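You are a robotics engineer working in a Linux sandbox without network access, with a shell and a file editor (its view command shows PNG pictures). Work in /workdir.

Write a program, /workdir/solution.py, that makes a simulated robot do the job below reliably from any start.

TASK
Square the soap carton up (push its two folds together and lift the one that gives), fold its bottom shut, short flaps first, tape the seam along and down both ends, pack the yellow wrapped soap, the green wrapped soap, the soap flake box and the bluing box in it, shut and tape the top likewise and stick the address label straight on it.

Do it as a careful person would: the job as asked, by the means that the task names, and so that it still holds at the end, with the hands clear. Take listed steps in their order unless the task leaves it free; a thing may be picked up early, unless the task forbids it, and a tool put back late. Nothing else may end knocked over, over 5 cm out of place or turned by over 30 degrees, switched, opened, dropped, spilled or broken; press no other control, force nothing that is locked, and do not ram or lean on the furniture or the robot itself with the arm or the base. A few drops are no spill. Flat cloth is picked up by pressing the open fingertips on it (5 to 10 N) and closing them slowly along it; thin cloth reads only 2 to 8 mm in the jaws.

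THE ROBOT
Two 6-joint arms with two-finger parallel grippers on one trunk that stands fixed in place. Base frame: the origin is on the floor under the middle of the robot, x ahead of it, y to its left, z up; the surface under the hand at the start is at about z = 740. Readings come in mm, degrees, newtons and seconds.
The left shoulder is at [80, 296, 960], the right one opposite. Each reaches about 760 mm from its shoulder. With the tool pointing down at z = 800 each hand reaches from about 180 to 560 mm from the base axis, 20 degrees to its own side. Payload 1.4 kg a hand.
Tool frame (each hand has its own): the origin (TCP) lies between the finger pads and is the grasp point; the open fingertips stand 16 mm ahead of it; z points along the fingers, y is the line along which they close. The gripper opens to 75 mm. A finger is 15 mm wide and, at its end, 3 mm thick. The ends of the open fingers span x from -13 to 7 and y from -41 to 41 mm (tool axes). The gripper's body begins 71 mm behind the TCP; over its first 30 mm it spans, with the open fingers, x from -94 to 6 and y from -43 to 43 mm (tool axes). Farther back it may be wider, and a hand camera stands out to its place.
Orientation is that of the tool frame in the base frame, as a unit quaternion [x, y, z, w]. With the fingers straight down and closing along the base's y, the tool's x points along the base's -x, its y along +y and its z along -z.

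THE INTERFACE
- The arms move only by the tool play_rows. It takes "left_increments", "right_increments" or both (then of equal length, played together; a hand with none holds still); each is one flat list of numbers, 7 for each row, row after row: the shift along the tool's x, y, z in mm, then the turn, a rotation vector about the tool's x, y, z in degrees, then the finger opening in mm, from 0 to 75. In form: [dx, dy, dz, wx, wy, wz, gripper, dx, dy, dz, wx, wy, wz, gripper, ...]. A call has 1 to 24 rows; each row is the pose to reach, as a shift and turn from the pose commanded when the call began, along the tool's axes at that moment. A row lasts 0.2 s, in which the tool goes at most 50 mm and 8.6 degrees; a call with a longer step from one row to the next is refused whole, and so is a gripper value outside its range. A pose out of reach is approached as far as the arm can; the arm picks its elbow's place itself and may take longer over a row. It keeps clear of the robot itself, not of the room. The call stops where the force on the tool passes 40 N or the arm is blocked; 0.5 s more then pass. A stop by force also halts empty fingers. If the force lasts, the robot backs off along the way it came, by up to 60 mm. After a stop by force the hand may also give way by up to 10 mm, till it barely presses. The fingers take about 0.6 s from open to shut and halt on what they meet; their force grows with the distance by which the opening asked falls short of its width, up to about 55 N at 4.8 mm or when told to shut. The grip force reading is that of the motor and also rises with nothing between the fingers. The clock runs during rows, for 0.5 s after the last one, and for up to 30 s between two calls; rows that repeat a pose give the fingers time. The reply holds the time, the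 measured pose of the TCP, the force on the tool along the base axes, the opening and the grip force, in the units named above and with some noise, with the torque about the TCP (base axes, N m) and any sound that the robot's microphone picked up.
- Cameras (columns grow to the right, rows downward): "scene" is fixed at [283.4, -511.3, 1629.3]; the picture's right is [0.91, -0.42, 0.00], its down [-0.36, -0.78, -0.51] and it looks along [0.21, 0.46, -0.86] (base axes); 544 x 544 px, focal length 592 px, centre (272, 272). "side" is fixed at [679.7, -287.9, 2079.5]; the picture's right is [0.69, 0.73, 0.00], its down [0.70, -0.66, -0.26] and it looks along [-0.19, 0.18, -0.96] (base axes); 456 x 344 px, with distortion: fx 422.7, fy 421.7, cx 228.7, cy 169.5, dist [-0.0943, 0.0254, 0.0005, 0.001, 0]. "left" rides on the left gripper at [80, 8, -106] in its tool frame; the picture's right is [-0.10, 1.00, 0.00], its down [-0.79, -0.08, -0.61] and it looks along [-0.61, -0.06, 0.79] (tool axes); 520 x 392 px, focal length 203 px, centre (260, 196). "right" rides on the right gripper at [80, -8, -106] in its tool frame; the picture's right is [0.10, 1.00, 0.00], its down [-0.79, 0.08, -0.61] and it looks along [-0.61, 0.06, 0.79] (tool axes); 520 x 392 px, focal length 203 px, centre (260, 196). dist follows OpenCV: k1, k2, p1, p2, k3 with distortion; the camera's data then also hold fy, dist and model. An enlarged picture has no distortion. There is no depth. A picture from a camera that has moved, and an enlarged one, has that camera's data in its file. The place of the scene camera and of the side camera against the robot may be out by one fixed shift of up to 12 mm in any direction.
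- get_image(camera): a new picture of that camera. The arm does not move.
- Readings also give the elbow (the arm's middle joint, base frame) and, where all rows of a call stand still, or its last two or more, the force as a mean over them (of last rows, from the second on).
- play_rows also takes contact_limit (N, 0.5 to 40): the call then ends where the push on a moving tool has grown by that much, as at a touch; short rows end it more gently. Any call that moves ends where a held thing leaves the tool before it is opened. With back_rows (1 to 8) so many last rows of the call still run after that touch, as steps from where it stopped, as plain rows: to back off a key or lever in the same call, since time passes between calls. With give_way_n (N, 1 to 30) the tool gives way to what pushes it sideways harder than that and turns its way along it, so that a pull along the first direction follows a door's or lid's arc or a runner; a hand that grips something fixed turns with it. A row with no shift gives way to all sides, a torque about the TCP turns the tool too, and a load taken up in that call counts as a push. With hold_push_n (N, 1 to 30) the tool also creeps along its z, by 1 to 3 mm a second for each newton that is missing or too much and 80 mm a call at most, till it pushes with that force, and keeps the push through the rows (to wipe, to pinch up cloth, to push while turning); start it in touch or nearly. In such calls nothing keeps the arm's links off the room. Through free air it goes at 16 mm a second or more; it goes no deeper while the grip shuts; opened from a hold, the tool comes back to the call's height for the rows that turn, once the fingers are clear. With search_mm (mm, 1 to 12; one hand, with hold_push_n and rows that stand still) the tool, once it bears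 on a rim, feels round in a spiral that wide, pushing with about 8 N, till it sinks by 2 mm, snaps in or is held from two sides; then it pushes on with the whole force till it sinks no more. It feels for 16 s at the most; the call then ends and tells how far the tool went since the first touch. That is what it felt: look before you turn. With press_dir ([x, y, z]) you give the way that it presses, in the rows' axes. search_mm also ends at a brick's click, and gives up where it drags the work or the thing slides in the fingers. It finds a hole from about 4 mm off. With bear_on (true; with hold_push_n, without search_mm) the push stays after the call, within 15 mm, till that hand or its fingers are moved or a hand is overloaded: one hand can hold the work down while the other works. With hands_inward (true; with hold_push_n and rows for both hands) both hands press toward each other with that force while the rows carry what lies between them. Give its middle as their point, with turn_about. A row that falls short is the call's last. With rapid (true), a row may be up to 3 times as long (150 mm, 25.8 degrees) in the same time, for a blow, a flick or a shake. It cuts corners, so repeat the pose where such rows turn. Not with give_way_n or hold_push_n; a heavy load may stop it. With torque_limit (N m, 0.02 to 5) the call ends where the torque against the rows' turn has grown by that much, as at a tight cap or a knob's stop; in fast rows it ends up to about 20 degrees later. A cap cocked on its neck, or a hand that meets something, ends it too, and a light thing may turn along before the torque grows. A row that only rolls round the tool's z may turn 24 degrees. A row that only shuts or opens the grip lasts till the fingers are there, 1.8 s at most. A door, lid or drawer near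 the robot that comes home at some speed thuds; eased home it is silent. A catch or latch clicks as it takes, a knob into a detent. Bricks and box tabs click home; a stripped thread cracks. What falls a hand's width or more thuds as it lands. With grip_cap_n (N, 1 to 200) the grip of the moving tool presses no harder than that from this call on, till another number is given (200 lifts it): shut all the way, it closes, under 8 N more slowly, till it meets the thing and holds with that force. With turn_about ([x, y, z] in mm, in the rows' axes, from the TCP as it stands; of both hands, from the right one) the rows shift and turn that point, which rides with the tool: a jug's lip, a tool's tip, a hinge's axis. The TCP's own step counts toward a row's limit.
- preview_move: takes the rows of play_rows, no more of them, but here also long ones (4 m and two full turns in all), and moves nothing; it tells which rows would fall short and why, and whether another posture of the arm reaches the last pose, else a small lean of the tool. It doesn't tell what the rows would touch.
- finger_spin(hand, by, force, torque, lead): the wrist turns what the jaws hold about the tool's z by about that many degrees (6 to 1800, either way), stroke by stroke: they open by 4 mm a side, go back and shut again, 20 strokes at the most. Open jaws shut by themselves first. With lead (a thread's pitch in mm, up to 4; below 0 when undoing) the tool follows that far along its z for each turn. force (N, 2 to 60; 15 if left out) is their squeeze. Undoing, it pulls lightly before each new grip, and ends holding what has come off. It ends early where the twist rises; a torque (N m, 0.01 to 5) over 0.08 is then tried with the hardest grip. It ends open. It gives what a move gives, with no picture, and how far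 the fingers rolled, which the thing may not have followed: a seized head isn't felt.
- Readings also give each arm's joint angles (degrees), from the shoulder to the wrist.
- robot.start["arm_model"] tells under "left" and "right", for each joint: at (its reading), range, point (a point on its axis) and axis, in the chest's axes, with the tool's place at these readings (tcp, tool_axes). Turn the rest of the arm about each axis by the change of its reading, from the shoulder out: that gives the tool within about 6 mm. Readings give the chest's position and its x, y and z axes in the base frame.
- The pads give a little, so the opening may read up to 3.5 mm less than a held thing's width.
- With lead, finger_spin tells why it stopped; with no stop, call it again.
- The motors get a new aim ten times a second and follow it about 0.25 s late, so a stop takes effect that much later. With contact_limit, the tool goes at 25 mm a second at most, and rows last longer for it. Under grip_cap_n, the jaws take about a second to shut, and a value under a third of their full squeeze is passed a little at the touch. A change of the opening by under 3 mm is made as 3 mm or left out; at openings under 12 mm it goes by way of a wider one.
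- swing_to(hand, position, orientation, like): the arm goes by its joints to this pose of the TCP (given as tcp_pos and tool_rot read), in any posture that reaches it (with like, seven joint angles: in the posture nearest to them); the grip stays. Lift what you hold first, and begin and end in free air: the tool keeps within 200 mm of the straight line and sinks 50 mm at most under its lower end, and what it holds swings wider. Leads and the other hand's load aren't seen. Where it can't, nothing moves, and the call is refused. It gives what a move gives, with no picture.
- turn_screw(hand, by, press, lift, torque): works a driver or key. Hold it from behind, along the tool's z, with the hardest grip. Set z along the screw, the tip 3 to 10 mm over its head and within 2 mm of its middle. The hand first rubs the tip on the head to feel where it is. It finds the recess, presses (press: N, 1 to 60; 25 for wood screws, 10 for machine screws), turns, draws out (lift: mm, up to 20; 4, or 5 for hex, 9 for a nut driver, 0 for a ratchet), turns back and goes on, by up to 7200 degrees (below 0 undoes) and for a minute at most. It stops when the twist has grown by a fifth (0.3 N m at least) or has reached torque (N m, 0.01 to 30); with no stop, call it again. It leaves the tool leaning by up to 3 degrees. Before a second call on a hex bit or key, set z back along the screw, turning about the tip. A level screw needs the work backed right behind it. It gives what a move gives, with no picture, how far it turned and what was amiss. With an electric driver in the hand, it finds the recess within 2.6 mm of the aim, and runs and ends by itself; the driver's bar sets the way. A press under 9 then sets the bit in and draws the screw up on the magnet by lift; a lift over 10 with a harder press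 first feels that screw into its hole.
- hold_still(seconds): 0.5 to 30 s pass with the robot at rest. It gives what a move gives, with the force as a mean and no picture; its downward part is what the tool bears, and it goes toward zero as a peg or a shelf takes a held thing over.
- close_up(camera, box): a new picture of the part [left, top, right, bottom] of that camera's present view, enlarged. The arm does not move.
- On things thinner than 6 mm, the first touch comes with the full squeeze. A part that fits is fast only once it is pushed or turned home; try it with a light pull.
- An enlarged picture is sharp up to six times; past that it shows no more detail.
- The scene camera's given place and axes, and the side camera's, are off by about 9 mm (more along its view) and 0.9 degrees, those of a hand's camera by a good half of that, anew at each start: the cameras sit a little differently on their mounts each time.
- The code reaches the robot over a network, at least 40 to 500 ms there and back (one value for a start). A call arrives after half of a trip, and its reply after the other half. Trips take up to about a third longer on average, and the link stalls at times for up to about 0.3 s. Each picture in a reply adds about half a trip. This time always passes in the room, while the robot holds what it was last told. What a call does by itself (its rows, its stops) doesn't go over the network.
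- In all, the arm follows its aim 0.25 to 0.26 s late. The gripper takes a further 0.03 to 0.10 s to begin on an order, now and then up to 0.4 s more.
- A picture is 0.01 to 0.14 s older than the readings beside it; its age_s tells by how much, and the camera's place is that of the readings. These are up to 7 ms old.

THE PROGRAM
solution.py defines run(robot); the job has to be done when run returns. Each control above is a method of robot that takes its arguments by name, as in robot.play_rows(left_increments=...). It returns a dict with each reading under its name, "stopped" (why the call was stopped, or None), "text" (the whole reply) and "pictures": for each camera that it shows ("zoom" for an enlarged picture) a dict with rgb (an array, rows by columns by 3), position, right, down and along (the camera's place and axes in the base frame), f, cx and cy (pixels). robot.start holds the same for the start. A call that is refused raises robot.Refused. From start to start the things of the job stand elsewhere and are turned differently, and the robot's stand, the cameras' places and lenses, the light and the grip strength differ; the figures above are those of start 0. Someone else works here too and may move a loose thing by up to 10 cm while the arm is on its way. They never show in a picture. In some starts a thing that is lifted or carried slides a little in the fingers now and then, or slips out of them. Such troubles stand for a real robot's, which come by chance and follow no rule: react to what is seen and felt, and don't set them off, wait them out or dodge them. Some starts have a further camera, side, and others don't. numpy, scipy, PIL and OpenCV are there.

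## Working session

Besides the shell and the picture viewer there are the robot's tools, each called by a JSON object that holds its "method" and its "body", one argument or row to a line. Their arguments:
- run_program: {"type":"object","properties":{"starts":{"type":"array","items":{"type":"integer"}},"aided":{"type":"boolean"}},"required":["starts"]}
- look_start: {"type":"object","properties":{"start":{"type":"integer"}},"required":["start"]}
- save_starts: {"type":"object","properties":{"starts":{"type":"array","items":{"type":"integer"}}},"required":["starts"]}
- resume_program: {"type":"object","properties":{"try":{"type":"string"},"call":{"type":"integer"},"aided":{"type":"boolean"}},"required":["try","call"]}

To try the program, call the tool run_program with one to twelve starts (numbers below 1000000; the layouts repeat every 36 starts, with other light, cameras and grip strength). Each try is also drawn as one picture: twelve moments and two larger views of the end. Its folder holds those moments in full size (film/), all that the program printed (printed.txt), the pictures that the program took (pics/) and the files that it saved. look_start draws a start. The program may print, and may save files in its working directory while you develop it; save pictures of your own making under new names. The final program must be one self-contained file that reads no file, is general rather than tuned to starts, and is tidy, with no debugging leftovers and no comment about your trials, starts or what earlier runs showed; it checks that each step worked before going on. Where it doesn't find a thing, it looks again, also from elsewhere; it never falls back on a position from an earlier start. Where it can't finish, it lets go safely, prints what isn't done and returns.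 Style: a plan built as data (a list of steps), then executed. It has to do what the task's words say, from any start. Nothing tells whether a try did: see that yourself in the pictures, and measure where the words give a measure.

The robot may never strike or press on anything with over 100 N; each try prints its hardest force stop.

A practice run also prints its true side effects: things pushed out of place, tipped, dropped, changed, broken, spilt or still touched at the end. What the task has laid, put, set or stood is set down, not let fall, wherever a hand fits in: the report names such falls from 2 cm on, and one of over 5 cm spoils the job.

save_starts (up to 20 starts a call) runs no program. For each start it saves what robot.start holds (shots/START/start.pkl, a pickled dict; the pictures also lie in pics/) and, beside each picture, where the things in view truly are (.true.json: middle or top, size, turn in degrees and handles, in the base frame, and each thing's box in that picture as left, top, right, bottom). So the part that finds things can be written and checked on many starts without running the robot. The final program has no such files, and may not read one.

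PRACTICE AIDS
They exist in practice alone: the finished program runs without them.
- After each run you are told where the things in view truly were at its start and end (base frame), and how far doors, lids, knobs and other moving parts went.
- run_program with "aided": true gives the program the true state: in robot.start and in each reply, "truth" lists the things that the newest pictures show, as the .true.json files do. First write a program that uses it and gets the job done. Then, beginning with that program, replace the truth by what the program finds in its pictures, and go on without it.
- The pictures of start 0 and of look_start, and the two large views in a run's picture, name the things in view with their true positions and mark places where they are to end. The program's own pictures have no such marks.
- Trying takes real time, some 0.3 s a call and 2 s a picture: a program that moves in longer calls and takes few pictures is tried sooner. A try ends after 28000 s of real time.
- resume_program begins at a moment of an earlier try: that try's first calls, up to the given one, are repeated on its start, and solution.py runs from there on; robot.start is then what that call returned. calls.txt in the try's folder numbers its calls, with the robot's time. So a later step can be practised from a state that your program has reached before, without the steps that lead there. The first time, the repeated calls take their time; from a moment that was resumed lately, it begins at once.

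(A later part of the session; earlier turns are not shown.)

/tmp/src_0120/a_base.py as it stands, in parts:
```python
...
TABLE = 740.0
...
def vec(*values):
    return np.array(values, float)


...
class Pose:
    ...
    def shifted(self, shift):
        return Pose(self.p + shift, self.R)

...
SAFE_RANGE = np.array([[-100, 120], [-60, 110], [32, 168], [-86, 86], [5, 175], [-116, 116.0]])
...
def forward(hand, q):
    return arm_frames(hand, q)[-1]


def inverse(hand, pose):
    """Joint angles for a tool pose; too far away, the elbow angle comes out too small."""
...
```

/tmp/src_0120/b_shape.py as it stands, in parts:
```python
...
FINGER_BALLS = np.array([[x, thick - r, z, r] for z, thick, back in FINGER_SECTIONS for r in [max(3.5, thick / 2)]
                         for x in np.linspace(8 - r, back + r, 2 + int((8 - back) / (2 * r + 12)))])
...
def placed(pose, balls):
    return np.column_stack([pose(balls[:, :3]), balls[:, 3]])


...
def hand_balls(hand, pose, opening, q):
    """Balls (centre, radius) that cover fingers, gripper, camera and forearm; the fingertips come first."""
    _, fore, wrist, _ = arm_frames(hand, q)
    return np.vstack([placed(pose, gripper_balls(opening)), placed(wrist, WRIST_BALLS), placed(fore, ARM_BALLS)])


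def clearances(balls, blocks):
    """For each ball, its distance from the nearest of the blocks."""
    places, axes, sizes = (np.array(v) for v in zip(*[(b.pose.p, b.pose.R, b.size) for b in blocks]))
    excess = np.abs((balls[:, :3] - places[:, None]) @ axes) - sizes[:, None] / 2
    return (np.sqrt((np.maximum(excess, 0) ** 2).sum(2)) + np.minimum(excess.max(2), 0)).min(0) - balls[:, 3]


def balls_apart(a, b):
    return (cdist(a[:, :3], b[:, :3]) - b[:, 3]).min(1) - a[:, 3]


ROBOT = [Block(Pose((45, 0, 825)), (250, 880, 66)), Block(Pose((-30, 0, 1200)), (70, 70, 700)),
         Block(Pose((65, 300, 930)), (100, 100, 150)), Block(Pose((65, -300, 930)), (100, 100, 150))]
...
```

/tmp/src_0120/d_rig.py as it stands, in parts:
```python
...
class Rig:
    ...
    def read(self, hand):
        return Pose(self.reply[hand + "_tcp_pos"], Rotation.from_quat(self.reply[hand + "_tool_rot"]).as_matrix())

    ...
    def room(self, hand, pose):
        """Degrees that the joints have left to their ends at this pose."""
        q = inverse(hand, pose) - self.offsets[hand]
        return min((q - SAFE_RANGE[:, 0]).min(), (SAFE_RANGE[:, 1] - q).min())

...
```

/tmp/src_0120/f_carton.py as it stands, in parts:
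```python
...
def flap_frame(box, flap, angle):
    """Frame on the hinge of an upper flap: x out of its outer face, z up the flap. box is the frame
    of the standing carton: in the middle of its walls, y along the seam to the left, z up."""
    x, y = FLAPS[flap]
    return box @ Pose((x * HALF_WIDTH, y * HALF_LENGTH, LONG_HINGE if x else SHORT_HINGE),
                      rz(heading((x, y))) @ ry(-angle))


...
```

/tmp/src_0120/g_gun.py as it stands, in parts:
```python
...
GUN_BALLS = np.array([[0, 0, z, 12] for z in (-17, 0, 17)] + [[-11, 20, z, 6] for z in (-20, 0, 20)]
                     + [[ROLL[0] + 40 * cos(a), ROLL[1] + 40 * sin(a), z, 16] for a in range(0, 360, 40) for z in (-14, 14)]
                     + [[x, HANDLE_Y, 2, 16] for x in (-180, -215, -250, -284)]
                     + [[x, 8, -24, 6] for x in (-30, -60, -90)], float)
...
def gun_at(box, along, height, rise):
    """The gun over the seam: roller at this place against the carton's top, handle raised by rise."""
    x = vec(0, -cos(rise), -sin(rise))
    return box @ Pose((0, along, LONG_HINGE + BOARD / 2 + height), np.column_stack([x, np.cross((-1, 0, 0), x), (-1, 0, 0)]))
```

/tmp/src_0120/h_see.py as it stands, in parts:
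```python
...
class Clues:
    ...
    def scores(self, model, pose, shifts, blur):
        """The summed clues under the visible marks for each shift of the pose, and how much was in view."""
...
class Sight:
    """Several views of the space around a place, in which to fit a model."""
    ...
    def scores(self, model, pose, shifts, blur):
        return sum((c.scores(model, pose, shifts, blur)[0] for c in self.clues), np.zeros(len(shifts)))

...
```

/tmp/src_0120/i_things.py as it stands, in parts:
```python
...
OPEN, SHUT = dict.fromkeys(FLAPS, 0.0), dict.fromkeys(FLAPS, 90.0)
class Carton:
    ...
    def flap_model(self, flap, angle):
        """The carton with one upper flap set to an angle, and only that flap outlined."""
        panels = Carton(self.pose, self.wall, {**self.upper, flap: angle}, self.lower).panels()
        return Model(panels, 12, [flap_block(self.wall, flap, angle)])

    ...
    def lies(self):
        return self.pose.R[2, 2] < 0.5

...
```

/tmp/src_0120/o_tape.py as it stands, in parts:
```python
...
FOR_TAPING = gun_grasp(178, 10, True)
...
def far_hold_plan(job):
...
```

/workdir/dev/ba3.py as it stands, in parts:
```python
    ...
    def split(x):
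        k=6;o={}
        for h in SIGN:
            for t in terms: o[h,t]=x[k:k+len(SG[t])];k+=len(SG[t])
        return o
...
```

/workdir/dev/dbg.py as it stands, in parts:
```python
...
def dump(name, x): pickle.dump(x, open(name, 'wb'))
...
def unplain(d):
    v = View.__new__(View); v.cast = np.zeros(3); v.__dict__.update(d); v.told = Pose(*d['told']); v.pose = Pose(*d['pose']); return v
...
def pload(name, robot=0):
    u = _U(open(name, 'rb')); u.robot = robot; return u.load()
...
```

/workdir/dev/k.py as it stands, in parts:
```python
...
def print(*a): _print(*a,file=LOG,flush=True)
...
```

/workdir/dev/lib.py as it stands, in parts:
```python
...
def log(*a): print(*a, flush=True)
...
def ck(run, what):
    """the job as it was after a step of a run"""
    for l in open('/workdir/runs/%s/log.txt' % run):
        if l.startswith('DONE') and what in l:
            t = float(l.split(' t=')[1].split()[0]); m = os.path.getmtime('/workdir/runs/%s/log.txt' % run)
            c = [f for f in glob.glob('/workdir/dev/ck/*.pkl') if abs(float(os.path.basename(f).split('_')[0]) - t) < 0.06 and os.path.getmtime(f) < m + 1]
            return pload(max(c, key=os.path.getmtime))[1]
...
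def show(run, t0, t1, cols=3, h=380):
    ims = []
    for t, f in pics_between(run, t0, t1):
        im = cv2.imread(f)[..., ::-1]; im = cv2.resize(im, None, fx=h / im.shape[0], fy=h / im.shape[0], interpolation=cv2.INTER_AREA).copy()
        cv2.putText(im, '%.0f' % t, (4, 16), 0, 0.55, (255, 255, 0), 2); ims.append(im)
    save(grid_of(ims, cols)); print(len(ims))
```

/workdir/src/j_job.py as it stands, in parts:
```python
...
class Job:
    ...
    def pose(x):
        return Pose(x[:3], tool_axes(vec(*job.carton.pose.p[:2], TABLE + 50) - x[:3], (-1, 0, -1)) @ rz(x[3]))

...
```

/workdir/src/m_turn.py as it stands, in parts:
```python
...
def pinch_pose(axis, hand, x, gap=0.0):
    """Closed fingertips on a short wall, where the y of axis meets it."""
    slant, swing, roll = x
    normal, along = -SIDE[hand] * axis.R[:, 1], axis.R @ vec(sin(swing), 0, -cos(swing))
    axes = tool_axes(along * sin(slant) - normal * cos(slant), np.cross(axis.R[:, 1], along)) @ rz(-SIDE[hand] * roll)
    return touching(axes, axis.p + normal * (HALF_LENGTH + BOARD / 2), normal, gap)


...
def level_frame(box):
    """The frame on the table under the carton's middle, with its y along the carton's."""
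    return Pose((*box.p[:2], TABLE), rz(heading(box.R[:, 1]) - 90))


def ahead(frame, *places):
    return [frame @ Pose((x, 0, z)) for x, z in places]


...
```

```bash
cd /workdir && echo 129; W=250 dev/lg 074 129 "--- 6 " | grep -v "^ 35\|^ 72\|^ put l\|^ gun\|LAG\|^ released\|^ keep\|^ kept" | grep -B7 -A7 "TROUBLE\|STOP" | cut -c1-240 | head -90
```

```text
129
 131 l t=291 p [321.8 -99 905.3] err [11.9 -15.3 16.4] [-4.8 -3.4 0.7] F [0.4 -0.9 2.4] op 75.0 room 9
 131 r t=291 p [445.3 -295 906.8] err [-13.2 4.8 9.1] [1.2 2.3 -0.1] F [-5.8 -0.4 1.3] op 75.0 room 16
 131 TRUE [418.9 -172.8 876 ] yaw 33.9 top [0 0 -100] walls 89.1 {'lb': 128, 'rb': 127}
 pinched l t=298 p [317.1 -96.3 904.9] err [-3.2 5.3 3.6] [0.7 0.5 -0.5] F [-1.5 1.7 0.3] op 7.3 room 13
 pinched r t=298 p [450.9 -295.3 909.8] err [2.9 -4.6 6.6] [-0.6 -1.1 -0.1] F [1.5 -2 -0.1] op 7.1 room 14
 pinched TRUE [418.9 -171.6 876.5] yaw 35.1 top [0 0 -100] walls 87.6 {'lb': 172, 'rb': 172}
 v0310_carton m=0.29 slr [419.5 -174.8 876.5] 35.1 moved 3 1.9 {'left': -1, 'right': 105} err [1.1 -3.4 0.5] -0.1 TRUE [418.4 -171.3 876 ] yaw 35.1 top [0 0 -100] walls 87.6 {'lb': 108, 'rb': 108}
TROUBLE fold the bottom's short flaps a short flap has sprung back [('fold_short_flaps', 2222)]
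 l t=311 p [345.6 65.2 1084.3] err [0.6 0.2 -0.7] [0.1 0.2 -0.2] F [1.7 -1.1 1.7] op 75.0 room 31
 r t=311 p [255.9 -352.3 955 ] err [0.9 2.7 3 ] [-0 0.2 0.2] F [2.4 -2.3 0.1] op 75.0 room 19
 v0318_carton m=0.29 slr [418.8 -174.8 876.5] 34.5 moved 1 0.6 err [0.3 -3.4 0.5] -0.6 TRUE [418.4 -171.3 876 ] yaw 35.1 top [0 0 -100] walls 87.6 {'lb': 108, 'rb': 108}
 crease left [0 25 0 0 15 0 7.2 2 0.7 -39.9] 0.5
 crease right [-12.3 -6.4 40.6 -11.9 7.7 0.4 5.1 -1 -0.1 -36.6] 4.5
 v0331_carton m=0.29 slr [420.2 -175.5 876.5] 35.6 moved 2 1.1 err [1.8 -4.2 0.5] 0.5 TRUE [418.4 -171.3 876 ] yaw 35.1 top [0 0 -100] walls 87.6 {'lb': 108, 'rb': 108}
 131 l t=339 p [291.6 -63.4 986.3] err [0.2 -0.2 -0.4] [-0.1 0.1 0.1] F [-2.1 2.8 -1.5] op 75.0 room 26
--
 131 l t=346 p [315.3 -93.9 897.1] err [5.2 -6 8.3] [-1.8 -1.4 0 ] F [-4.1 4.2 0.3] op 75.0 room 9
 131 r t=346 p [454.6 -287.1 907.9] err [-2.5 1.7 4.6] [0.6 0.1 -0.2] F [-2.5 -1.2 -0.2] op 7.3 room 13
 131 TRUE [411.5 -168.5 876.8] yaw 37.2 top [0 0 -100] walls 87.9 {'lb': 138, 'rb': 172}
 pinched l t=353 p [315.6 -97.1 898.8] err [-5.6 8.6 -2.7] [1.9 1.4 -0.4] F [1.8 -0.5 -0.3] op 8.6 room 13
 pinched r t=353 p [455.9 -290.9 907.8] err [-1.2 -2 4.5] [0.4 -0.1 -0.2] F [-0.6 -3.8 -0.7] op 7.3 room 13
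 pinched TRUE [412.9 -172.5 877 ] yaw 37.2 top [0 0 -100] walls 88.1 {'lb': 172, 'rb': 172}
 v0365_carton m=0.30 slr [415.2 -177.8 876.5] 37.1 moved 5 1.5 {'left': -1, 'right': 106} err [0.9 -4 0.5] -0.1 TRUE [414.4 -173.8 876 ] yaw 37.2 top [0 0 -100] walls 88.1 {'lb': 105, 'rb': 106}
TROUBLE fold the bottom's short flaps a short flap has sprung back [('fold_short_flaps', 2222)]
 l t=365 p [343.8 65.9 1082.2] err [-1.2 0.9 -2.8] [0.4 0.2 0.3] F [1.7 -1.3 2.3] op 74.5 room 31
 r t=365 p [253.4 -356.3 952.5] err [-1.6 -1.3 0.5] [0.5 -0.1 0.2] F [1.5 -1.8 0 ] op 74.8 room 19
 v0373_carton m=0.31 slr [415.2 -175.5 876.5] 36.6 moved 2 0.6 err [0.9 -1.7 0.5] -0.6 TRUE [414.4 -173.8 876 ] yaw 37.2 top [0 0 -100] walls 88.1 {'lb': 105, 'rb': 106}
 crease left [0 25 0 0 15 0 6.9 1.5 0.7 -39.3] 0.5
 crease right [-12.2 -6.7 39.3 -11.9 7 0.4 5.2 -1 -0.1 -36.8] 4.4
 v0384_carton m=0.31 slr [416 -177 876.5] 37.4 moved 2 0.8 err [1.6 -3.2 0.5] 0.2 TRUE [414.4 -173.8 876 ] yaw 37.2 top [0 0 -100] walls 88.1 {'lb': 105, 'rb': 106}
 131 l t=392 p [283.5 -66.3 987.3] err [-0.7 2.1 0.5] [-0.1 -0.1 0.2] F [-2 3 -2.9] op 74.5 room 23
--
 131 l t=399 p [308.5 -97.3 896.8] err [4.6 -4.9 7.7] [-1.8 -1.5 -0 ] F [-5.9 6.7 -0.7] op 74.5 room 9
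 131 r t=399 p [453.3 -286.2 907.4] err [-2.9 3.1 4.1] [0.7 0.1 -0.2] F [-0.8 -1.8 0.1] op 7.1 room 14
 131 TRUE [406 -169.1 876.8] yaw 38.8 top [0 0 -100] walls 88.0 {'lb': 139, 'rb': 172}
 pinched l t=406 p [308.6 -100.2 899.6] err [-6.9 9.8 -2.3] [2.3 1.5 -0.5] F [-0.7 0.1 -0.8] op 8.8 room 12
 pinched r t=406 p [454.3 -290.2 907.6] err [-2 -0.9 4.2] [0.7 0.1 -0.3] F [0 -2.8 -0.6] op 7.1 room 14
 pinched TRUE [407.4 -173.1 877.2] yaw 38.8 top [0 0 -100] walls 88.3 {'lb': 172, 'rb': 172}
 v0418_carton m=0.27 slr [410.2 -177.8 876.5] 38.6 moved 6 1.2 {'left': 0, 'right': 105} err [1.6 -3.1 0.5] -0.2 TRUE [408.6 -174.7 876 ] yaw 38.8 top [0 0 -100] walls 88.1 {'lb': 106, 'rb': 106}
TROUBLE fold the bottom's short flaps a short flap has sprung back [('fold_short_flaps', 2222)]
 l t=418 p [345 65.2 1084.4] err [-0 0.2 -0.6] [0.1 0.2 -0 ] F [1.5 -0.7 1.7] op 74.8 room 31
 r t=418 p [253.8 -351.1 951 ] err [-1.2 3.9 -1 ] [0.4 0.3 0.1] F [0.7 -2.1 1.1] op 74.8 room 19
 v0426_carton m=0.29 slr [409.5 -177 876.5] 38.3 moved 1 0.3 err [0.9 -2.3 0.5] -0.4 TRUE [408.6 -174.7 876 ] yaw 38.8 top [0 0 -100] walls 88.1 {'lb': 106, 'rb': 106}
 crease left [0 25 0 0 15 0 6.5 1 0.6 -38.7] 0.5
 crease right [-25.7 8.8 49 -9.8 7 0.5 5.5 -0.7 -0.2 -37.2] 5.1
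 v0438_carton m=0.30 slr [411 -176.2 876.5] 38.9 moved 2 0.6 err [2.4 -1.6 0.5] 0.1 TRUE [408.6 -174.7 876 ] yaw 38.8 top [0 0 -100] walls 88.1 {'lb': 106, 'rb': 106}
 131 l t=447 p [277.6 -70.7 986.9] err [0.7 0.1 0.1] [-0.1 -0.1 -0.1] F [-1.8 3.6 -2 ] op 74.8 room 21
--
 carry l t=734 p [355.7 -52.9 839.9] err [-12.8 33.7 -39.8] [10.3 4.5 0.5] F [-2.1 5 0.9] op 0.0 room 29
 carry r t=734 p [505.4 -277.7 838.2] err [22.1 -25.9 -8.2] [-3.9 -6.9 -1.1] F [7.8 -6.2 -0.6] op 0.0 room 26
 carry TRUE [471.8 -137.6 828.1] yaw 33.9 top [-83 -56 0] walls 87.7 {'fb': 90, 'lb': 103, 'rb': 103}
 weak 0.11
 v0745_carton m=0.11 slr [431 -149.5 792.2] 32.7 moved 29 2.3 err [-39.5 -11.9 -35.9] -1.2 TRUE [470.5 -137.6 828.1] yaw 33.9 top [-83 -56 0] walls 87.7 {'fb': 90, 'lb': 103}
 weak 0.13
 v0758_carton m=0.20 slr [468.5 -132.2 828.4] 33.7 moved 75 90.0 wall 88 err [-2 5.4 0.3] -0.1 TRUE [470.5 -137.6 828.1] yaw 33.9 top [-83 -56 0] walls 87.7 {'fb': 90, 'lb': 103}
TROUBLE turn it upright the carton has slipped from the fingers [('turn_upright', 2110), ('carry', 2062)]
 l t=758 p [347.6 64.3 1087 ] err [2.6 -0.7 2 ] [0 -0.1 0 ] F [0.6 -0.2 -1 ] op 0.0 room 31
 r t=758 p [255.5 -357.1 951.5] err [0.5 -2.1 -0.5] [-0.5 0.2 0.4] F [1.5 -3.1 0.1] op 0.0 room 19
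 weak 0.20
 v0773_carton m=0.20 slr [467.7 -132.9 828.4] 34.3 moved 1 0.6 wall 88 err [-2.8 4.7 0.3] 0.5 TRUE [470.5 -137.6 828.1] yaw 33.9 top [-83 -56 0] walls 87.7 {'fb': 90, 'lb': 103}
 pinch left [52.4 31.7 -18.1] 0.0
 pinch right [56.4 53.8 -17.9] 0.0
 weak 0.14
--
 v1026_thing m=0.79 sr [406.4 -211.1 766 ] moved 2 0.1 wrapped soap err [1 -6.4 -1 ] 0.2 tilt 5
DONE 13 pack the green wrapped soap call 484 t=1029.6 real 1268 cpu 188
--- 14 pack the soap flake box
 v1035_thing m=0.88 sl [310.2 326 759 ] moved 3 0.0 soap flake box err [0.2 2 0 ] -0.1 tilt 0
 put r t=1062 p [417.9 -223.2 976.2] err [2.2 -2.8 1.5] [-0.1 -0.6 -0.2] F [-0.5 0.8 -1.4] op 52.9 room 8
 v1066_carton m=0.26 slr [423.8 -170.5 792.2] 33.5 moved 2 1.6 err [-0.2 -1.1 0.2] -0.4 TRUE [424 -169.4 792 ] yaw 33.9 top [0 0 100] walls 87.7 {'bb': 90, 'lb': 101, 'rb': 91}
 v1076_thing m=0.96 sr [312.5 72.5 759 ] moved 0 0.0 soap flake box err [-0.4 -0.4 0 ] -0.1 tilt 0
STOP ['stopped in row 4 (right hand): the held thing left the tool; the commanded pose is now the measured one']
TROUBLE pack the soap flake box stopped: stopped in row 4 (right hand): the held thing left the tool; the commanded pose is now the measured one [('pack', 1767), ('put', 1618), ('travel', 1342), ('travel', 829), ('follow', 615)]
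 l t=1092 p [331.2 323.7 996.4] err [1.4 0.1 0.1] [0.3 0 0.2] F [0 0.8 -0.5] op 73.1 room 17
 r t=1092 p [333.5 62 876.3] err [0 0 0] [0 0 0] F [-1.3 0 -0.4] op 21.6 room 34
 v1101_carton m=0.28 slr [423 -171.2 792.2] 35.3 moved 1 1.8 err [-1 -1.8 0.2] 1.4 TRUE [424 -169.4 792 ] yaw 33.9 top [0 0 100] walls 87.7 {'bb': 90, 'lb': 101, 'rb': 91}
 in carton soap flake box 0.21187393477165092 [5.6 13 11.8]
 searched soap flake box 0.8594401307121391
 v1108_carton m=0.29 slr [423 -171.2 792.2] 35.0 moved 0 0.3 err [-1 -1.8 0.2] 1.1 TRUE [424 -169.4 792 ] yaw 33.9 top [0 0 100] walls 87.7 {'fb': 90, 'lb': 101, 'rb': 91}
 v1127_thing m=0.97 sr [307 67 759] moved 2 0.0 soap flake box err [-0.8 -0 0 ] -0.0 tilt 0
--
 v1156_thing m=0.81 sr [468.5 -167.5 804 ] moved 5 0.0 soap flake box err [1.4 -4.9 0 ] 0.9 tilt 3
DONE 14 pack the soap flake box call 551 t=1158.9 real 1373 cpu 209
--- 15 pack the bluing box
 v1164_thing m=1.01 sl [276 188.5 756 ] moved 1 1.0 bluing box err [-0.8 -0 0 ] -0.3 tilt 0
 put r t=1192 p [458.4 -159.9 972.3] err [2.3 -0.4 -0.8] [0.1 -0.2 -0.5] F [0.4 0.4 -0.7] op 59.8 room 28
 v1196_carton m=0.24 slr [424.5 -171.2 792.2] 33.8 moved 2 1.2 err [0.5 -1.8 0.2] -0.1 TRUE [424 -169.4 792 ] yaw 33.9 top [0 0 100] walls 87.7 {'fb': 90, 'lb': 101}
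 v1207_thing m=0.97 sr [314.8 69 756 ] moved 4 0.0 bluing box err [-0.1 -0.9 0 ] -0.1 tilt 0
TROUBLE pack the bluing box the fingers missed the bluing box [('pack', 1765), ('pick', 1595)]
 l t=1224 p [331.5 320.5 993.4] err [1.8 -3.1 -2.9] [-0.4 0.3 -0.4] F [0.2 -0.1 -0.4] op 67.6 room 17
```

```bash
cd /workdir && export OMP_NUM_THREADS=1 OPENBLAS_NUM_THREADS=1 && cat > /tmp/t.py <<'EOF'
exec(open('/workdir/dev/lib.py').read())
import glob
def probe(run, step):
    job = ck(run, step)
    box = job.carton.pose
    axis = ahead(level_frame(box), (-19, box.p[2] - TABLE - 35))[0]
    L = [l for l in open('/workdir/runs/%s/log.txt' % run).read().split('turn it upright')[1].split('\n') if 'pinch left' in l][0]
    x = np.array([float(v) for v in L.split('[')[1].split(']')[0].split()])
    for gap in (25, 0):
        p = pinch_pose(axis, 'left', x, gap); q = inverse('left', p); B = hand_balls('left', p, 0, q)
        c = clearances(B, ROBOT); i = c.argmin()
        print(run, x, gap, p.p, np.round(q), 'clear %.1f' % c[i], i - 2 * len(FINGER_BALLS), B[i], 'offs', job.rig.offsets['left'])
for r in sorted(glob.glob('/workdir/runs/07[34]_*')):
    try: probe(os.path.basename(r), 'tape the bottom')
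    except Exception as e: print(r, type(e))
EOF
python3 /tmp/t.py | grep -v " 0 \[" | cut -c1-220; grep -h "would meet" runs/*/log.txt | cut -c1-200 | sort | uniq -c | sort -rn | head
```

```text
073_start109 [ 52.1  37.3 -18. ] 25 [282.4 -45.8 852.4] [ 68.  16. 133.  -2. 131. 102.] clear 14.0 16 [146.9 -96.2 891.   19. ] offs [ 0.5 -0.8  0.4 -0.3 -0.8 -0.3]
/workdir/runs/073_start116 <class 'AttributeError'>
073_start117 [ 52.1  37.3 -18. ] 25 [289.5 -50.3 852.4] [ 67.  17. 131.  -2. 131. 101.] clear 14.0 16 [ 153.9 -100.3  891.    19. ] offs [ 0.7 -0.5 -0.1 -2.2  1.5  0.9]
073_start118 [ 52.   36.9 -18. ] 25 [304.9 -50.8 852.5] [ 64.  17. 132.  -7. 127.  94.] clear 14.8 16 [167.1 -93.7 891.8  19. ] offs [ 1.3 -0.7  0.  -3.8  0.8 -0. ]
073_start119 [ 51.9  37.2 -18. ] 25 [293.9 -48.4 852.4] [ 67.  17. 130.  -1. 131. 102.] clear 14.0 16 [ 160.  -102.7  891.    19. ] offs [-1.1 -0.3  0.   0.6 -2.9 -2.8]
073_start120 [ 52.1  37.3 -18. ] 25 [290.6 -44.3 852.4] [ 67.  16. 133.  -3. 130. 100.] clear 14.0 16 [155.2 -94.8 891.   19. ] offs [-0.8 -0.2 -0.1  1.9  2.4 -0. ]
073_start121 [ 49.6  36.2 -17.5] 25 [286.1 -48.  852.1] [ 68.  17. 133.  -3. 132. 104.] clear 13.7 16 [ 151.9 -101.8  890.7   19. ] offs [ 0.3 -0.3 -0.7 -0.   1.6  3.1]
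073_start122 [ 52.1  37.9 -18. ] 25 [317.5 -51.1 852.4] [ 62.  18. 130.  -7. 127.  93.] clear 14.1 16 [180.1 -97.  889.5  19. ] offs [ 1.1 -0.9  0.5  0.1  0.5  5.5]
074_start123 [ 52.1  37.3 -18. ] 25 [280.9 -48.  852.4] [ 67.  15. 134.  -6. 129.  97.] clear 14.0 16 [142.4 -89.3 891.   19. ] offs [-0.3 -0.2 -0.1  1.6 -0.3 -4.9]
074_start124 [ 52.5  38.  -18.1] 25 [317.1 -37.9 852.5] [ 61.  16. 134. -10. 125.  90.] clear 13.7 16 [178.1 -78.8 889.7  19. ] offs [-0.1 -0.5  0.  -1.9 -1.1 -2.5]
074_start125 [ 52.2  37.4 -18.1] 25 [300.3 -53.4 852.5] [ 64.  16. 133. -10. 124.  90.] clear 13.9 16 [159.8 -87.3 890.9  19. ] offs [ 1.9 -0.6 -0.1 -1.3  1.6  1.6]
074_start126 [ 49.3  36.1 -17.4] 25 [283.8 -51.3 852. ] [ 69.  17. 132.  -3. 132. 104.] clear 13.5 16 [ 149.1 -103.7  890.5   19. ] offs [ 1.7 -0.5 -0.1 -2.3  0.1 -0.7]
/workdir/runs/074_start127 <class 'AttributeError'>
/workdir/runs/074_start128 <class 'AttributeError'>
074_start129 [ 52.1  37.3 -18. ] 25 [283.5 -72.9 852.4] [ 69.  20. 127.  -1. 131. 101.] clear 14.0 16 [ 146.4 -118.7  891.    19. ] offs [ 0.9 -0.3  0.2  2.8  0.7 -2.5]
074_start130 [ 48.8  35.6 -17.2] 25 [295.1 -41.  851.9] [ 67.  16. 133.  -4. 132. 104.] clear 14.0 16 [162.3 -97.8 891.   19. ] offs [-0.7 -0.5  0.   1.5  2.5  0.7]
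074_start131 [ 49.3  35.7 -17.2] 25 [276.6 -55.8 852. ] [ 70.  17. 132.  -3. 132. 104.] clear 14.2 16 [ 141.  -105.5  891.2   19. ] offs [ 0.6 -0.8  0.6  1.2  0.4 -3.1]
074_start132 [ 52.2  37.3 -18.1] 25 [296.4 -58.5 852.5] [ 66.  18. 131.  -6. 127.  95.] clear 14.2 16 [157.9 -99.9 891.2  19. ] offs [ 1.9 -0.8 -0.  -3.2 -1.   3.2]
074_start133 [ 52.  40. -18.] 25 [335.3 -60.3 852.3] [ 59.  21. 129. -14. 122.  83.] clear 15.7 16 [192.6 -91.4 884.3  19. ] offs [-1.4  0.1 -0.2  2.   0.2 -3.6]
074_start134 [ 52.1  37.3 -18. ] 25 [292.3 -70.8 852.4] [ 68.  20. 127.  -2. 130.  99.] clear 14.0 16 [ 155.2 -116.6  891.    19. ] offs [ 2.6 -0.7  0.2 -1.6 -0.2 -2. ]
      2 STOP ['right hand out of reach, approached as far as the arm can: row 2 (row 2: the arm would meet the other arm; short by 14.0 mm and 1.0 degrees)']
      2 STOP ['right hand out of reach, approached as far as the arm can: row 1 (row 1: the arm would meet the other arm; short by 5.0 mm and 1.0 degrees)']
      2 STOP ["left hand out of reach, approached as far as the arm can: row 3 (row 3: the arm would meet the robot's body; short by 9.0 mm and 3.0 degrees)"]
      1 wall roller [-32.    8.7  33.2] rise 37.8 F [  8.3 -23.3   4.7] ['right hand out of reach, approached as far as the arm can: row 2 (row 2: the arm would meet the other arm; short by 14.0 mm and 1.0 de
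      1 level roller [-31.2   5.7  31.8] rise 38.4 F [  7.5 -25.    2.9] ['right hand out of reach, approached as far as the arm can: row 1 (row 1: the arm would meet the other arm; short by 5.0 mm and 1.0 de
      1 h 20 roller [  0.5 -11.8  20.3] rise 56.5 F [-3.4 -5.9 -4.6] ['right hand out of reach, approached as far as the arm can: row 3 (row 3: the arm would meet the other arm; short by 5.0 mm and 1.0 degree
      1 drop roller [-31.9   4.7  31.9] rise 38.3 F [  7.3 -25.3   2.8] ['right hand out of reach, approached as far as the arm can: row 1 (row 1: the arm would meet the other arm; short by 5.0 mm and 1.0 deg
      1 down roller [-31.5  11.5  33.7] rise 37.5 F [  9.9 -23.4   6.1] ['right hand out of reach, approached as far as the arm can: row 2 (row 2: the arm would meet the other arm; short by 14.0 mm and 1.0 de
      1 cut roller [-30.8  13.4  33.9] rise 37.6 F [  9.7 -23.5   5.9] ['right hand out of reach, approached as far as the arm can: row 1 (row 1: the arm would meet the other arm; short by 14.0 mm and 2.0 deg
      1 cut roller [  2.7 187.3  12.4] rise 50.3 F [ 0.8 -0.5 -6.1] ['right hand out of reach, approached as far as the arm can: row 8 (row 8: the arm would meet the other arm; short by 8.0 mm and 1.0 degrees
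```

```bash
cd /workdir && export OMP_NUM_THREADS=1 OPENBLAS_NUM_THREADS=1 && sed -i 's|        print(run, x, gap.*|        qc = q - job.rig.offsets["left"]; qc = qc - sag(qc); Bc = hand_balls("left", forward("left", qc), 0, qc); cc = clearances(Bc, ROBOT); print(run, gap, "true %.1f cmd %.1f" % (c[i], cc.min()), cc.argmin() - 2 * len(FINGER_BALLS), Bc[cc.argmin()], sag(q))|' /tmp/t.py && python3 /tmp/t.py | grep " 25 " | cut -c1-200; grep -n "FRICTION\b" src/a_base.py; sed -n '/^def sag/,/^$/p;/^def pushing/,/^$/p' src/a_base.py
```

```text
073_start109 25 true 14.0 cmd 13.2 16 [152.8 -98.3 890.2  19. ] [0.  0.2 0.1 0.5 0.3 0. ]
073_start117 25 true 14.0 cmd 9.4 16 [152.3 -94.2 886.4  19. ] [0.  0.2 0.1 0.5 0.3 0. ]
073_start118 25 true 14.8 cmd 7.1 16 [169.9 -84.4 884.1  19. ] [0.  0.2 0.1 0.6 0.2 0. ]
073_start119 25 true 14.0 cmd 18.8 16 [ 162.4 -110.9  895.8   19. ] [0.  0.2 0.1 0.5 0.3 0. ]
073_start120 25 true 14.0 cmd 23.0 16 [ 146.3 -102.5  900.    19. ] [0.  0.2 0.1 0.5 0.3 0. ]
073_start121 25 true 13.7 cmd 8.4 16 [145.8 -95.4 885.4  19. ] [0.  0.2 0.1 0.5 0.3 0. ]
073_start122 25 true 14.1 cmd 9.1 16 [183.5 -90.2 882.6  19. ] [0.  0.2 0.1 0.6 0.2 0. ]
074_start123 25 true 14.0 cmd 27.1 16 [ 147.  -101.8  904.1   19. ] [0.  0.2 0.1 0.5 0.3 0. ]
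074_start124 25 true 13.7 cmd 13.4 16 [180.3 -80.2 888.7  19. ] [0.  0.2 0.1 0.6 0.2 0. ]
074_start125 25 true 13.9 cmd 9.5 16 [166.1 -79.4 886.5  19. ] [0.  0.2 0.1 0.6 0.2 0. ]
074_start126 25 true 13.5 cmd 9.0 16 [158.8 -97.9 886.   19. ] [0.  0.2 0.1 0.5 0.3 0. ]
074_start129 25 true 14.0 cmd 28.1 16 [ 157.1 -130.2  905.1   19. ] [0.  0.2 0.1 0.5 0.3 0. ]
074_start130 25 true 14.0 cmd 19.3 16 [ 153.  -103.6  896.3   19. ] [0.  0.2 0.1 0.5 0.3 0. ]
074_start131 25 true 14.2 cmd 23.8 16 [ 149.7 -115.6  900.8   19. ] [0.  0.2 0.1 0.5 0.3 0. ]
074_start132 25 true 14.2 cmd 0.4 16 [166.9 -85.  877.4  19. ] [0.  0.2 0.1 0.6 0.2 0. ]
074_start133 25 true 15.7 cmd 24.3 16 [ 187.2 -105.5  897.7   19. ] [0.  0.2 0.1 0.6 0.2 0. ]
074_start134 25 true 14.0 cmd 14.1 16 [ 175.5 -113.6  890.7   19. ] [0.  0.2 0.1 0.5 0.3 0. ]
165:FRICTION = vec(0.22, 0.52, 0.55, 0.38, 0.45, 0.42)
def sag(q):
    """How far the joints give under the arm's own weight, beyond their readings."""
    pitch = q[1] + q[2] + q[3]
    hang = 0.9 * sin(pitch) * cos(q[4] - 90) + 0.5 * sin(pitch) - 0.22 * cos(pitch)
    lean = 0.5 * cos(pitch) * -sin(q[4] - 90)
    fore = 3.2 * sin(q[1] + q[2] - 14) + hang
    upper = 8.0 * sin(q[1]) + fore
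    return vec(0, 0.04 * upper, 0.04 * fore, 0.45 * hang + 0.14 * np.tanh(hang / 0.05),
               0.45 * lean + 0.14 * np.tanh(lean / 0.05), 0)

def pushing(hand, pose, force, point=TIP):
    """The pose to command so that the soft arm stands at pose, exerting force at a tool point."""
    q = inverse(hand, pose)
    slopes = np.array([forward(hand, q + d)(point) - forward(hand, q - d)(point) for d in 0.5 * np.eye(6)])
    torques = np.degrees(slopes) @ np.asarray(force, float) / 1000
    return forward(hand, q + np.degrees(torques / STIFFNESS))
```

```bash
cd /workdir && export OMP_NUM_THREADS=1 OPENBLAS_NUM_THREADS=1 && cat > /tmp/t.py <<'EOF'
exec(open('/workdir/dev/lib.py').read())
for run, step in (('074_start134', "bottom's near"), ('074_start133', "bottom's near"), ('074_start123', "bottom's near"), ('074_start133', "top's near")):
    job = ck(run, step); box = job.carton.pose
    hold = far_hold_plan(job); print(run, box.p)
    L = [hold(), hold(20), hold(20).shifted(box.R @ vec(45, 0, 45))]
    for p in L: print('  left', np.round(inverse('left', p)), job.rig.room('left', p))
    q = np.clip(inverse('left', L[-1]), *SAFE_RANGE.T); LB = hand_balls('left', forward('left', q), 0, q)
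    for place in ((160, -53, 55), (180, 17, 55), (165, 62, 80), (110, 65, 85), (60, 67, 90)):
        g = gun_at(box, *place); p = g @ FOR_TAPING; q = inverse('right', p); RB = hand_balls('right', p, 22, q)
        print('  right', place, np.round(q), 'room %.0f' % job.rig.room('right', p), 'apart %.0f gun %.0f' % (balls_apart(RB, LB).min(), balls_apart(placed(g, GUN_BALLS), LB).min()), 'robot %.0f' % clearances(RB, ROBOT).min())
print(SAFE_RANGE)
EOF
python3 /tmp/t.py; grep -c "gun cut" runs/07[34]*/log.txt | head -0; grep -n "" runs/074_start134/calls.txt | awk '$2>448 && $2<456' | cut -c1-80
```

```text
  far hold [ 60.  40.  40. -60.] 0.0
074_start134 [ 403.8 -179.8  876.5]
  left [31. 52. 55. 45. 38. 18.] 22.78165261871954
  left [31. 52. 51. 50. 38. 18.] 18.514844733707598
  left [27. 66.  1. 90. 37. 12.] -30.970081392209412
  right (160, -53, 55) [ 77. -10. 139. -26. 138. -26.] room 31 apart 85 gun 57 robot 79
  right (180, 17, 55) [ 80. -12. 123.  -8. 141. -25.] room 32 apart 87 gun 70 robot 67
  right (165, 62, 80) [ 57. -27. 117.  11. 115.  -6.] room 34 apart 144 gun 82 robot 146
  right (110, 65, 85) [ 37. -31. 118.  13.  94.  -4.] room 30 apart 180 gun 77 robot 141
  right (60, 67, 90) [ 17. -29. 117.  12.  73.  -3.] room 32 apart 209 gun 96 robot 147
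  far hold [209.   16.9  20.    9.2] 44.8
074_start133 [ 442.5 -180.5  876.5]
  left [31. 57. 36. 77. 66. 73.] 4.362439625387005
  left [31. 61. 24. 85. 66. 73.] -8.18652762360464
  left [ 27.  62. -19. 128.  65.  69.] -50.716284976888616
  right (160, -53, 55) [ 69.  -4. 134. -29. 133. -28.] room 34 apart 59 gun 12 robot 109
  right (180, 17, 55) [ 72.  -6. 119. -11. 136. -27.] room 39 apart 66 gun 4 robot 97
  right (165, 62, 80) [ 51. -20. 113.   8. 111.  -6.] room 41 apart 89 gun 6 robot 156
  right (110, 65, 85) [ 33. -23. 114.   9.  93.  -5.] room 38 apart 100 gun 31 robot 152
  right (60, 67, 90) [ 16. -21. 113.   9.  75.  -3.] room 40 apart 138 gun 82 robot 155
  far hold [ 63.6  43.7  40.  -57.1] 0.6
074_start123 [ 412.2 -172.   876.5]
  left [29. 58. 46. 53. 34. 17.] 13.940619191909569
  left [29. 58. 41. 58. 34. 17.] 8.764770643506502
  left [ 25.  68. -11. 106.  32.  10.] -42.51617927111451
  right (160, -53, 55) [ 75.  -7. 136. -27. 138. -26.] room 32 apart 85 gun 53 robot 85
  right (180, 17, 55) [ 78.  -9. 121.  -9. 140. -25.] room 36 apart 85 gun 68 robot 72
  right (165, 62, 80) [ 57. -24. 115.  10. 115.  -5.] room 37 apart 146 gun 81 robot 150
  right (110, 65, 85) [ 38. -28. 117.  11.  96.  -4.] room 33 apart 186 gun 77 robot 145
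  right (60, 67, 90) [ 19. -26. 116.  11.  76.  -3.] room 34 apart 217 gun 97 robot 149
  far hold [ 62.1  39.1  42.4 -59.8] 0.0
074_start133 [ 434.2 -210.5  792.2]
  left [32. 67. 46. 35. 39. 21.] 14.18187359020282
  left [32. 66. 44. 39. 39. 21.] 11.899929278143297
  left [28. 76.  0. 77. 37. 15.] -31.382431810765247
  right (160, -53, 55) [ 69.   1. 154. -54. 130. -28.] room 15 apart 70 gun 35 robot 43
  right (180, 17, 55) [ 72. -10. 142. -31. 134. -27.] room 26 apart 95 gun 43 robot 99
  right (165, 62, 80) [ 46. -29. 137.  -8. 104.  -8.] room 31 apart 143 gun 65 robot 140
  right (110, 65, 85) [ 25. -30. 137.  -7.  83.  -6.] room 31 apart 182 gun 78 robot 144
  right (60, 67, 90) [  8. -25. 134.  -8.  65.  -5.] room 34 apart 215 gun 109 robot 152
[[-100.  120.]
 [ -60.  110.]
 [  32.  168.]
 [ -86.   86.]
 [   5.  175.]
 [-116.  116.]]
238:238 449.4 s play_rows
239:239 449.5 s close_up
240:240 453.7 s play_rows
241:241 453.9 s close_up
242:242 455.4 s play_rows
```

```bash
cd /workdir && grep -h "far hold" runs/07[34]*/log.txt | awk '{print $NF}' | sort -n | tail -8 | tr '\n' ' '; python3 -c "
exec(open('/workdir/dev/lib.py').read())
show('074_start134',446,455,3,400)"
```

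```text
2.6 3.4 5.9 6.9 7.4 7.6 7.6 10.0 3
```

View /workdir/dev/t.png

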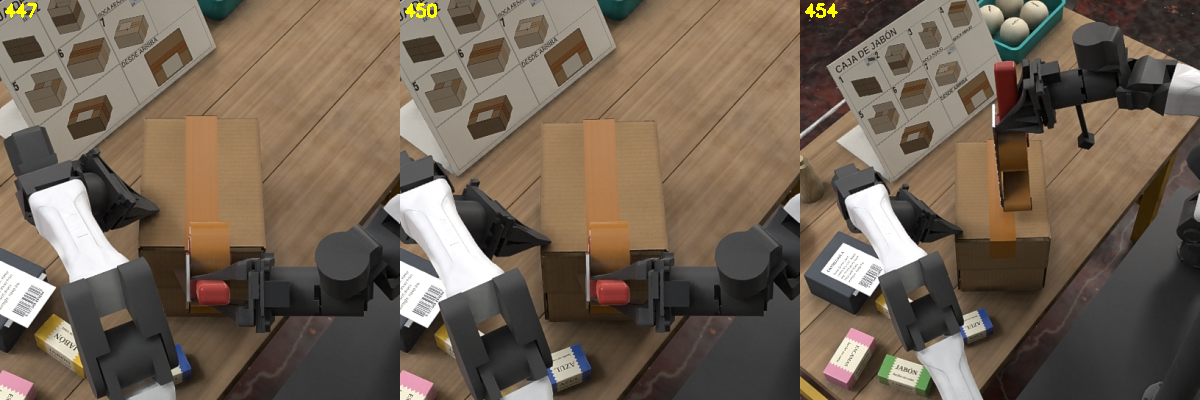

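```bash
cd /workdir && export OMP_NUM_THREADS=1 OPENBLAS_NUM_THREADS=1 && cat src/h_see.py | sed -n 60,166p && cat > /tmp/t.py <<'EOF'
exec(open('/workdir/dev/lib.py').read())
import sys
rows=[]
for f in sorted(glob.glob('/workdir/runs/07[34]_*/v*_carton.pkl')):
    d = pload(f); seen = d['seen']; T = d['truth']
    if seen.lies() or min(seen.upper['far'], seen.upper['near']) < 25: continue
    end = 'top' if seen.lower == SHUT else 'bottom'
    views = [unplain(v) for v in d['views']]
    sight = Sight(views, seen.pose.p, 266, d['obstacles'])
    out = []
    for flap in ('far', 'near'):
        c = flap_frame(seen.pose, flap, 60)((0, 0, 43))
        cands = [t for k, t in T.items() if k.endswith(end + ' flap') and k.split()[0] in ('front', 'back') and np.linalg.norm(t['centre'] - c) < 45]
        if not cands: continue
        true = cands[0]['now']
        sc = lambda a, b: sight.scores(seen.flap_model(flap, a), seen.pose, np.zeros((1, 3)), b)[0]
        A_ = np.arange(24, 58, 3.0); s = [sc(a, 2.1) for a in A_]
        rows.append((f[14:32] + f[-16:-11], flap, true, A_[np.argmax(s)], max(s), sc(90, 2.1), seen.upper[flap]))
pickle.dump(rows, open('/tmp/rows.pkl', 'wb'))
R = np.array([r[2:] for r in rows], float)
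aj = R[:, 0] < 65
print('ajar', aj.sum(), 'err', np.percentile(R[aj, 1] - R[aj, 0], [0, 5, 50, 95, 100]))
np.set_printoptions(precision=2)
print('ajar: best', np.percentile(R[aj, 2], [0, 5, 50, 95, 100]), 's90', np.percentile(R[aj, 3], [0, 5, 50, 95, 100]), 'diff', np.percentile(R[aj, 2] - R[aj, 3], [0, 5, 50, 95, 100]))
print('shut', (~aj).sum(), 'best', np.percentile(R[~aj, 2], [0, 5, 50, 95, 100]), 's90', np.percentile(R[~aj, 3], [0, 5, 50, 95, 100]), 'diff', np.percentile(R[~aj, 2] - R[~aj, 3], [0, 5, 50, 95, 100]))
EOF
timeout 550 python3 /tmp/t.py
```

```text
        if count:
            run = unit(b - a)
            self.add([(*p, *run, -1, 1) for p in a + (b - a) * (np.arange(count)[:, None] + 0.5) / count])

    def add_circle(self, centre, radius):
        self.add([(*(centre + radius * vec(cos(a), sin(a), 0)), -sin(a), cos(a), 0, -1, 1)
                  for a in np.arange(0, 360, math.degrees(self.spacing / radius))])

    def add_spots(self, colour, weight, xs, ys, zs):
        self.add([(x, y, z, 1, 0, 0, list(COLOURS).index(colour), weight) for x in xs for y in ys for z in zs])


class Clues:
    """Edges by direction, and colours, in the part of a view that shows the space around a place."""

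    def __init__(self, view, place, radius, screens):
        self.view, self.screens, self.maps = view, list(screens), {}
        self.scale = view.f / max(math.dist(place, view.pose.p), 100)
        pixels = view.project(Block(Pose(place), [2 * radius] * 3).corners())
        size = np.array(view.rgb.shape[1::-1])
        self.low = np.clip(pixels.min(0), 0, size - 8).astype(int)
        high = np.clip(pixels.max(0) if pixels.min() > -9999 else size, self.low + 8, size).astype(int)
        part = np.s_[self.low[1]:high[1], self.low[0]:high[0]]
        self.rgb, self.free = view.rgb[part], view.free[part].astype(np.float32)
        smooth = cv2.GaussianBlur(np.log(self.rgb.astype(np.float32) + 15), (0, 0), max(0.6, 0.9 * self.scale))
        channels = smooth @ np.float32([[0.33, 1.5, -0.7], [0.34, -1.5, -0.7], [0.33, 0, 1.4]]) * max(1, 1.4 * self.scale)
        gx, gy = (cv2.Sobel(channels, cv2.CV_32F, *d, scale=1 / 8) for d in ((1, 0), (0, 1)))
        xx, xy, yy = (gx * gx).sum(2), (gx * gy).sum(2), (gy * gy).sum(2)
        across = [np.sqrt(np.abs(xx * sin(a) ** 2 - 2 * xy * sin(a) * cos(a) + yy * cos(a) ** 2))
                  for a in np.arange(DIRECTIONS) * 180 / DIRECTIONS]
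        excess = [np.maximum(g - 2 * across[k - DIRECTIONS // 2], 0) for k, g in enumerate(across)]
        self.edges = [np.sqrt(np.minimum(e / 0.12, 2)) * e / (e + 0.008) * self.free for e in excess]

    def blurred(self, image, mm):
        sigma = max(mm * self.scale, 0.5)
        return cv2.GaussianBlur(image, (0, 0), sigma) if sigma < 3 else cv2.stackBlur(image, (int(2.4 * sigma) * 2 + 1,) * 2)

    def map(self, channel, blur):
        if (channel, blur) not in self.maps:
            if channel < DIRECTIONS:
                edges = self.edges[channel]
                image = (self.blurred(edges, blur) - self.blurred(edges, 4 * blur + 4)) * (1 + blur / 2)
            else:
                image = self.blurred(coloured(self.rgb, self.view.cast, list(COLOURS)[channel - DIRECTIONS]), blur)
            self.maps[channel, blur] = image * self.free
        return self.maps[channel, blur]

    def scores(self, model, pose, shifts, blur):
        """The summed clues under the visible marks for each shift of the pose, and how much was in view."""
        marks = model.marks[~hidden(pose.inv()(self.view.pose.p), model.marks[:, :3], model.blocks)]
        points = pose(marks[:, :3])
        if self.screens:
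            shown = ~hidden(self.view.pose.p, points, self.screens)
            marks, points = marks[shown], points[shown]
        if not len(marks):
            return np.zeros(len(shifts)), 0.0
        run = self.view.project(points + marks[:, 3:6] @ pose.R.T) - self.view.project(points)
        direction = np.round(np.arctan2(run[:, 1], run[:, 0]) / np.pi * DIRECTIONS) % DIRECTIONS
        channels = np.where(marks[:, 6] < 0, direction, DIRECTIONS + marks[:, 6]).astype(int)
        weights = marks[:, 7] * np.where(marks[:, 6] < 0, np.minimum(1, np.linalg.norm(run, axis=1) / self.scale), 1)
        weights *= min(1.0, self.scale) ** 0.5
        pixels = (self.view.project(points[:, None] + shifts) - self.low).astype(np.float32).clip(-1e4, 1e4)
        total = np.zeros(len(shifts))
        for channel in set(channels):
            part = pixels[channels == channel]
            total += weights[channels == channel] @ cv2.remap(self.map(channel, blur), part, None, cv2.INTER_LINEAR)
        return total, np.maximum(weights, 0) @ self.view.sees(points[None])[0]


class Sight:
    """Several views of the space around a place, in which to fit a model."""

    def __init__(self, views, place, radius, screens=()):
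        around = place + level_grid(*[np.linspace(-0.6, 0.6, 7) * radius] * 2, 0)
        worth = [v.sees(around).mean() * (v.f / math.dist(place, v.pose.p)) ** 0.5 for v in views]
        self.clues = [Clues(views[i], place, radius, screens) for i in np.argsort(worth)[-5:] if worth[i] > 0]

    def scores(self, model, pose, shifts, blur):
        return sum((c.scores(model, pose, shifts, blur)[0] for c in self.clues), np.zeros(len(shifts)))

    def match(self, model, pose, blur=1.2):
        """How well the model fits at this pose: from about 0 by chance to about 1."""
        parts = [c.scores(model, pose, np.zeros((1, 3)), blur) for c in self.clues]
        return sum(p[0][0] for p in parts) / (sum(p[1] for p in parts) + 0.12 * len(model.marks))

    def best_near(self, model, pose, reach, swing, step, count=1):
        """The best distinct poses on a grid of level shifts and turns about the upright."""
        radius = np.linalg.norm((model.marks[:, :3] @ pose.R.T)[:, :2], axis=1).mean()
        offsets = step * np.arange(-int(reach / step), int(reach / step) + 1.0)
        shifts = level_grid(offsets, offsets, 0).reshape(-1, 3)
        yaws = np.linspace(-swing, swing, 2 * math.ceil(math.radians(swing) * radius / step) + 1)
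        scores = np.array([self.scores(model, Pose(pose.p, rz(a) @ pose.R), shifts, max(1.2, 0.7 * step)) for a in yaws])
        found = []
        for _ in range(count):
            i, j = np.unravel_index(scores.argmax(), scores.shape)
            found.append(Pose(pose.p + shifts[j], rz(yaws[i]) @ pose.R))
            scores[np.ix_(np.abs(yaws - yaws[i]) < math.degrees(2.5 * step / radius),
                          np.linalg.norm(shifts - shifts[j], axis=1) < 2.5 * step)] = -np.inf
        return found

    def fit(self, model, guess, reach, swing):
        """The pose within reach (mm) and swing (degrees) of a guess at which the model fits best."""
        radius = np.linalg.norm((model.marks[:, :3] @ guess.R.T)[:, :2], axis=1).mean()
        poses = self.best_near(model, guess, reach, swing, 8, 3) if reach > 8 else [guess]
        poses = [self.best_near(model, p, 9, math.degrees(6 / radius), 3)[0] for p in poses]
        pose = max(poses, key=lambda p: self.scores(model, p, np.zeros((1, 3)), 2.1)[0])
        return self.best_near(model, pose, 3, math.degrees(2.4 / radius), 0.75)[0]
ajar 214 err [-7.5 -3.8 -0.5  1.5  3.3]
ajar: best [ 10.43  24.26  58.36  99.33 113.06] s90 [-6.33  1.05 14.28 27.72 37.95] diff [-2.96 12.41 45.92 82.51 92.07]
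shut 298 best [-0.55  5.21 19.5  46.46 69.54] s90 [-3.56  8.03 31.75 68.86 96.63] diff [-74.23 -46.64 -11.21  17.72  46.63]
```

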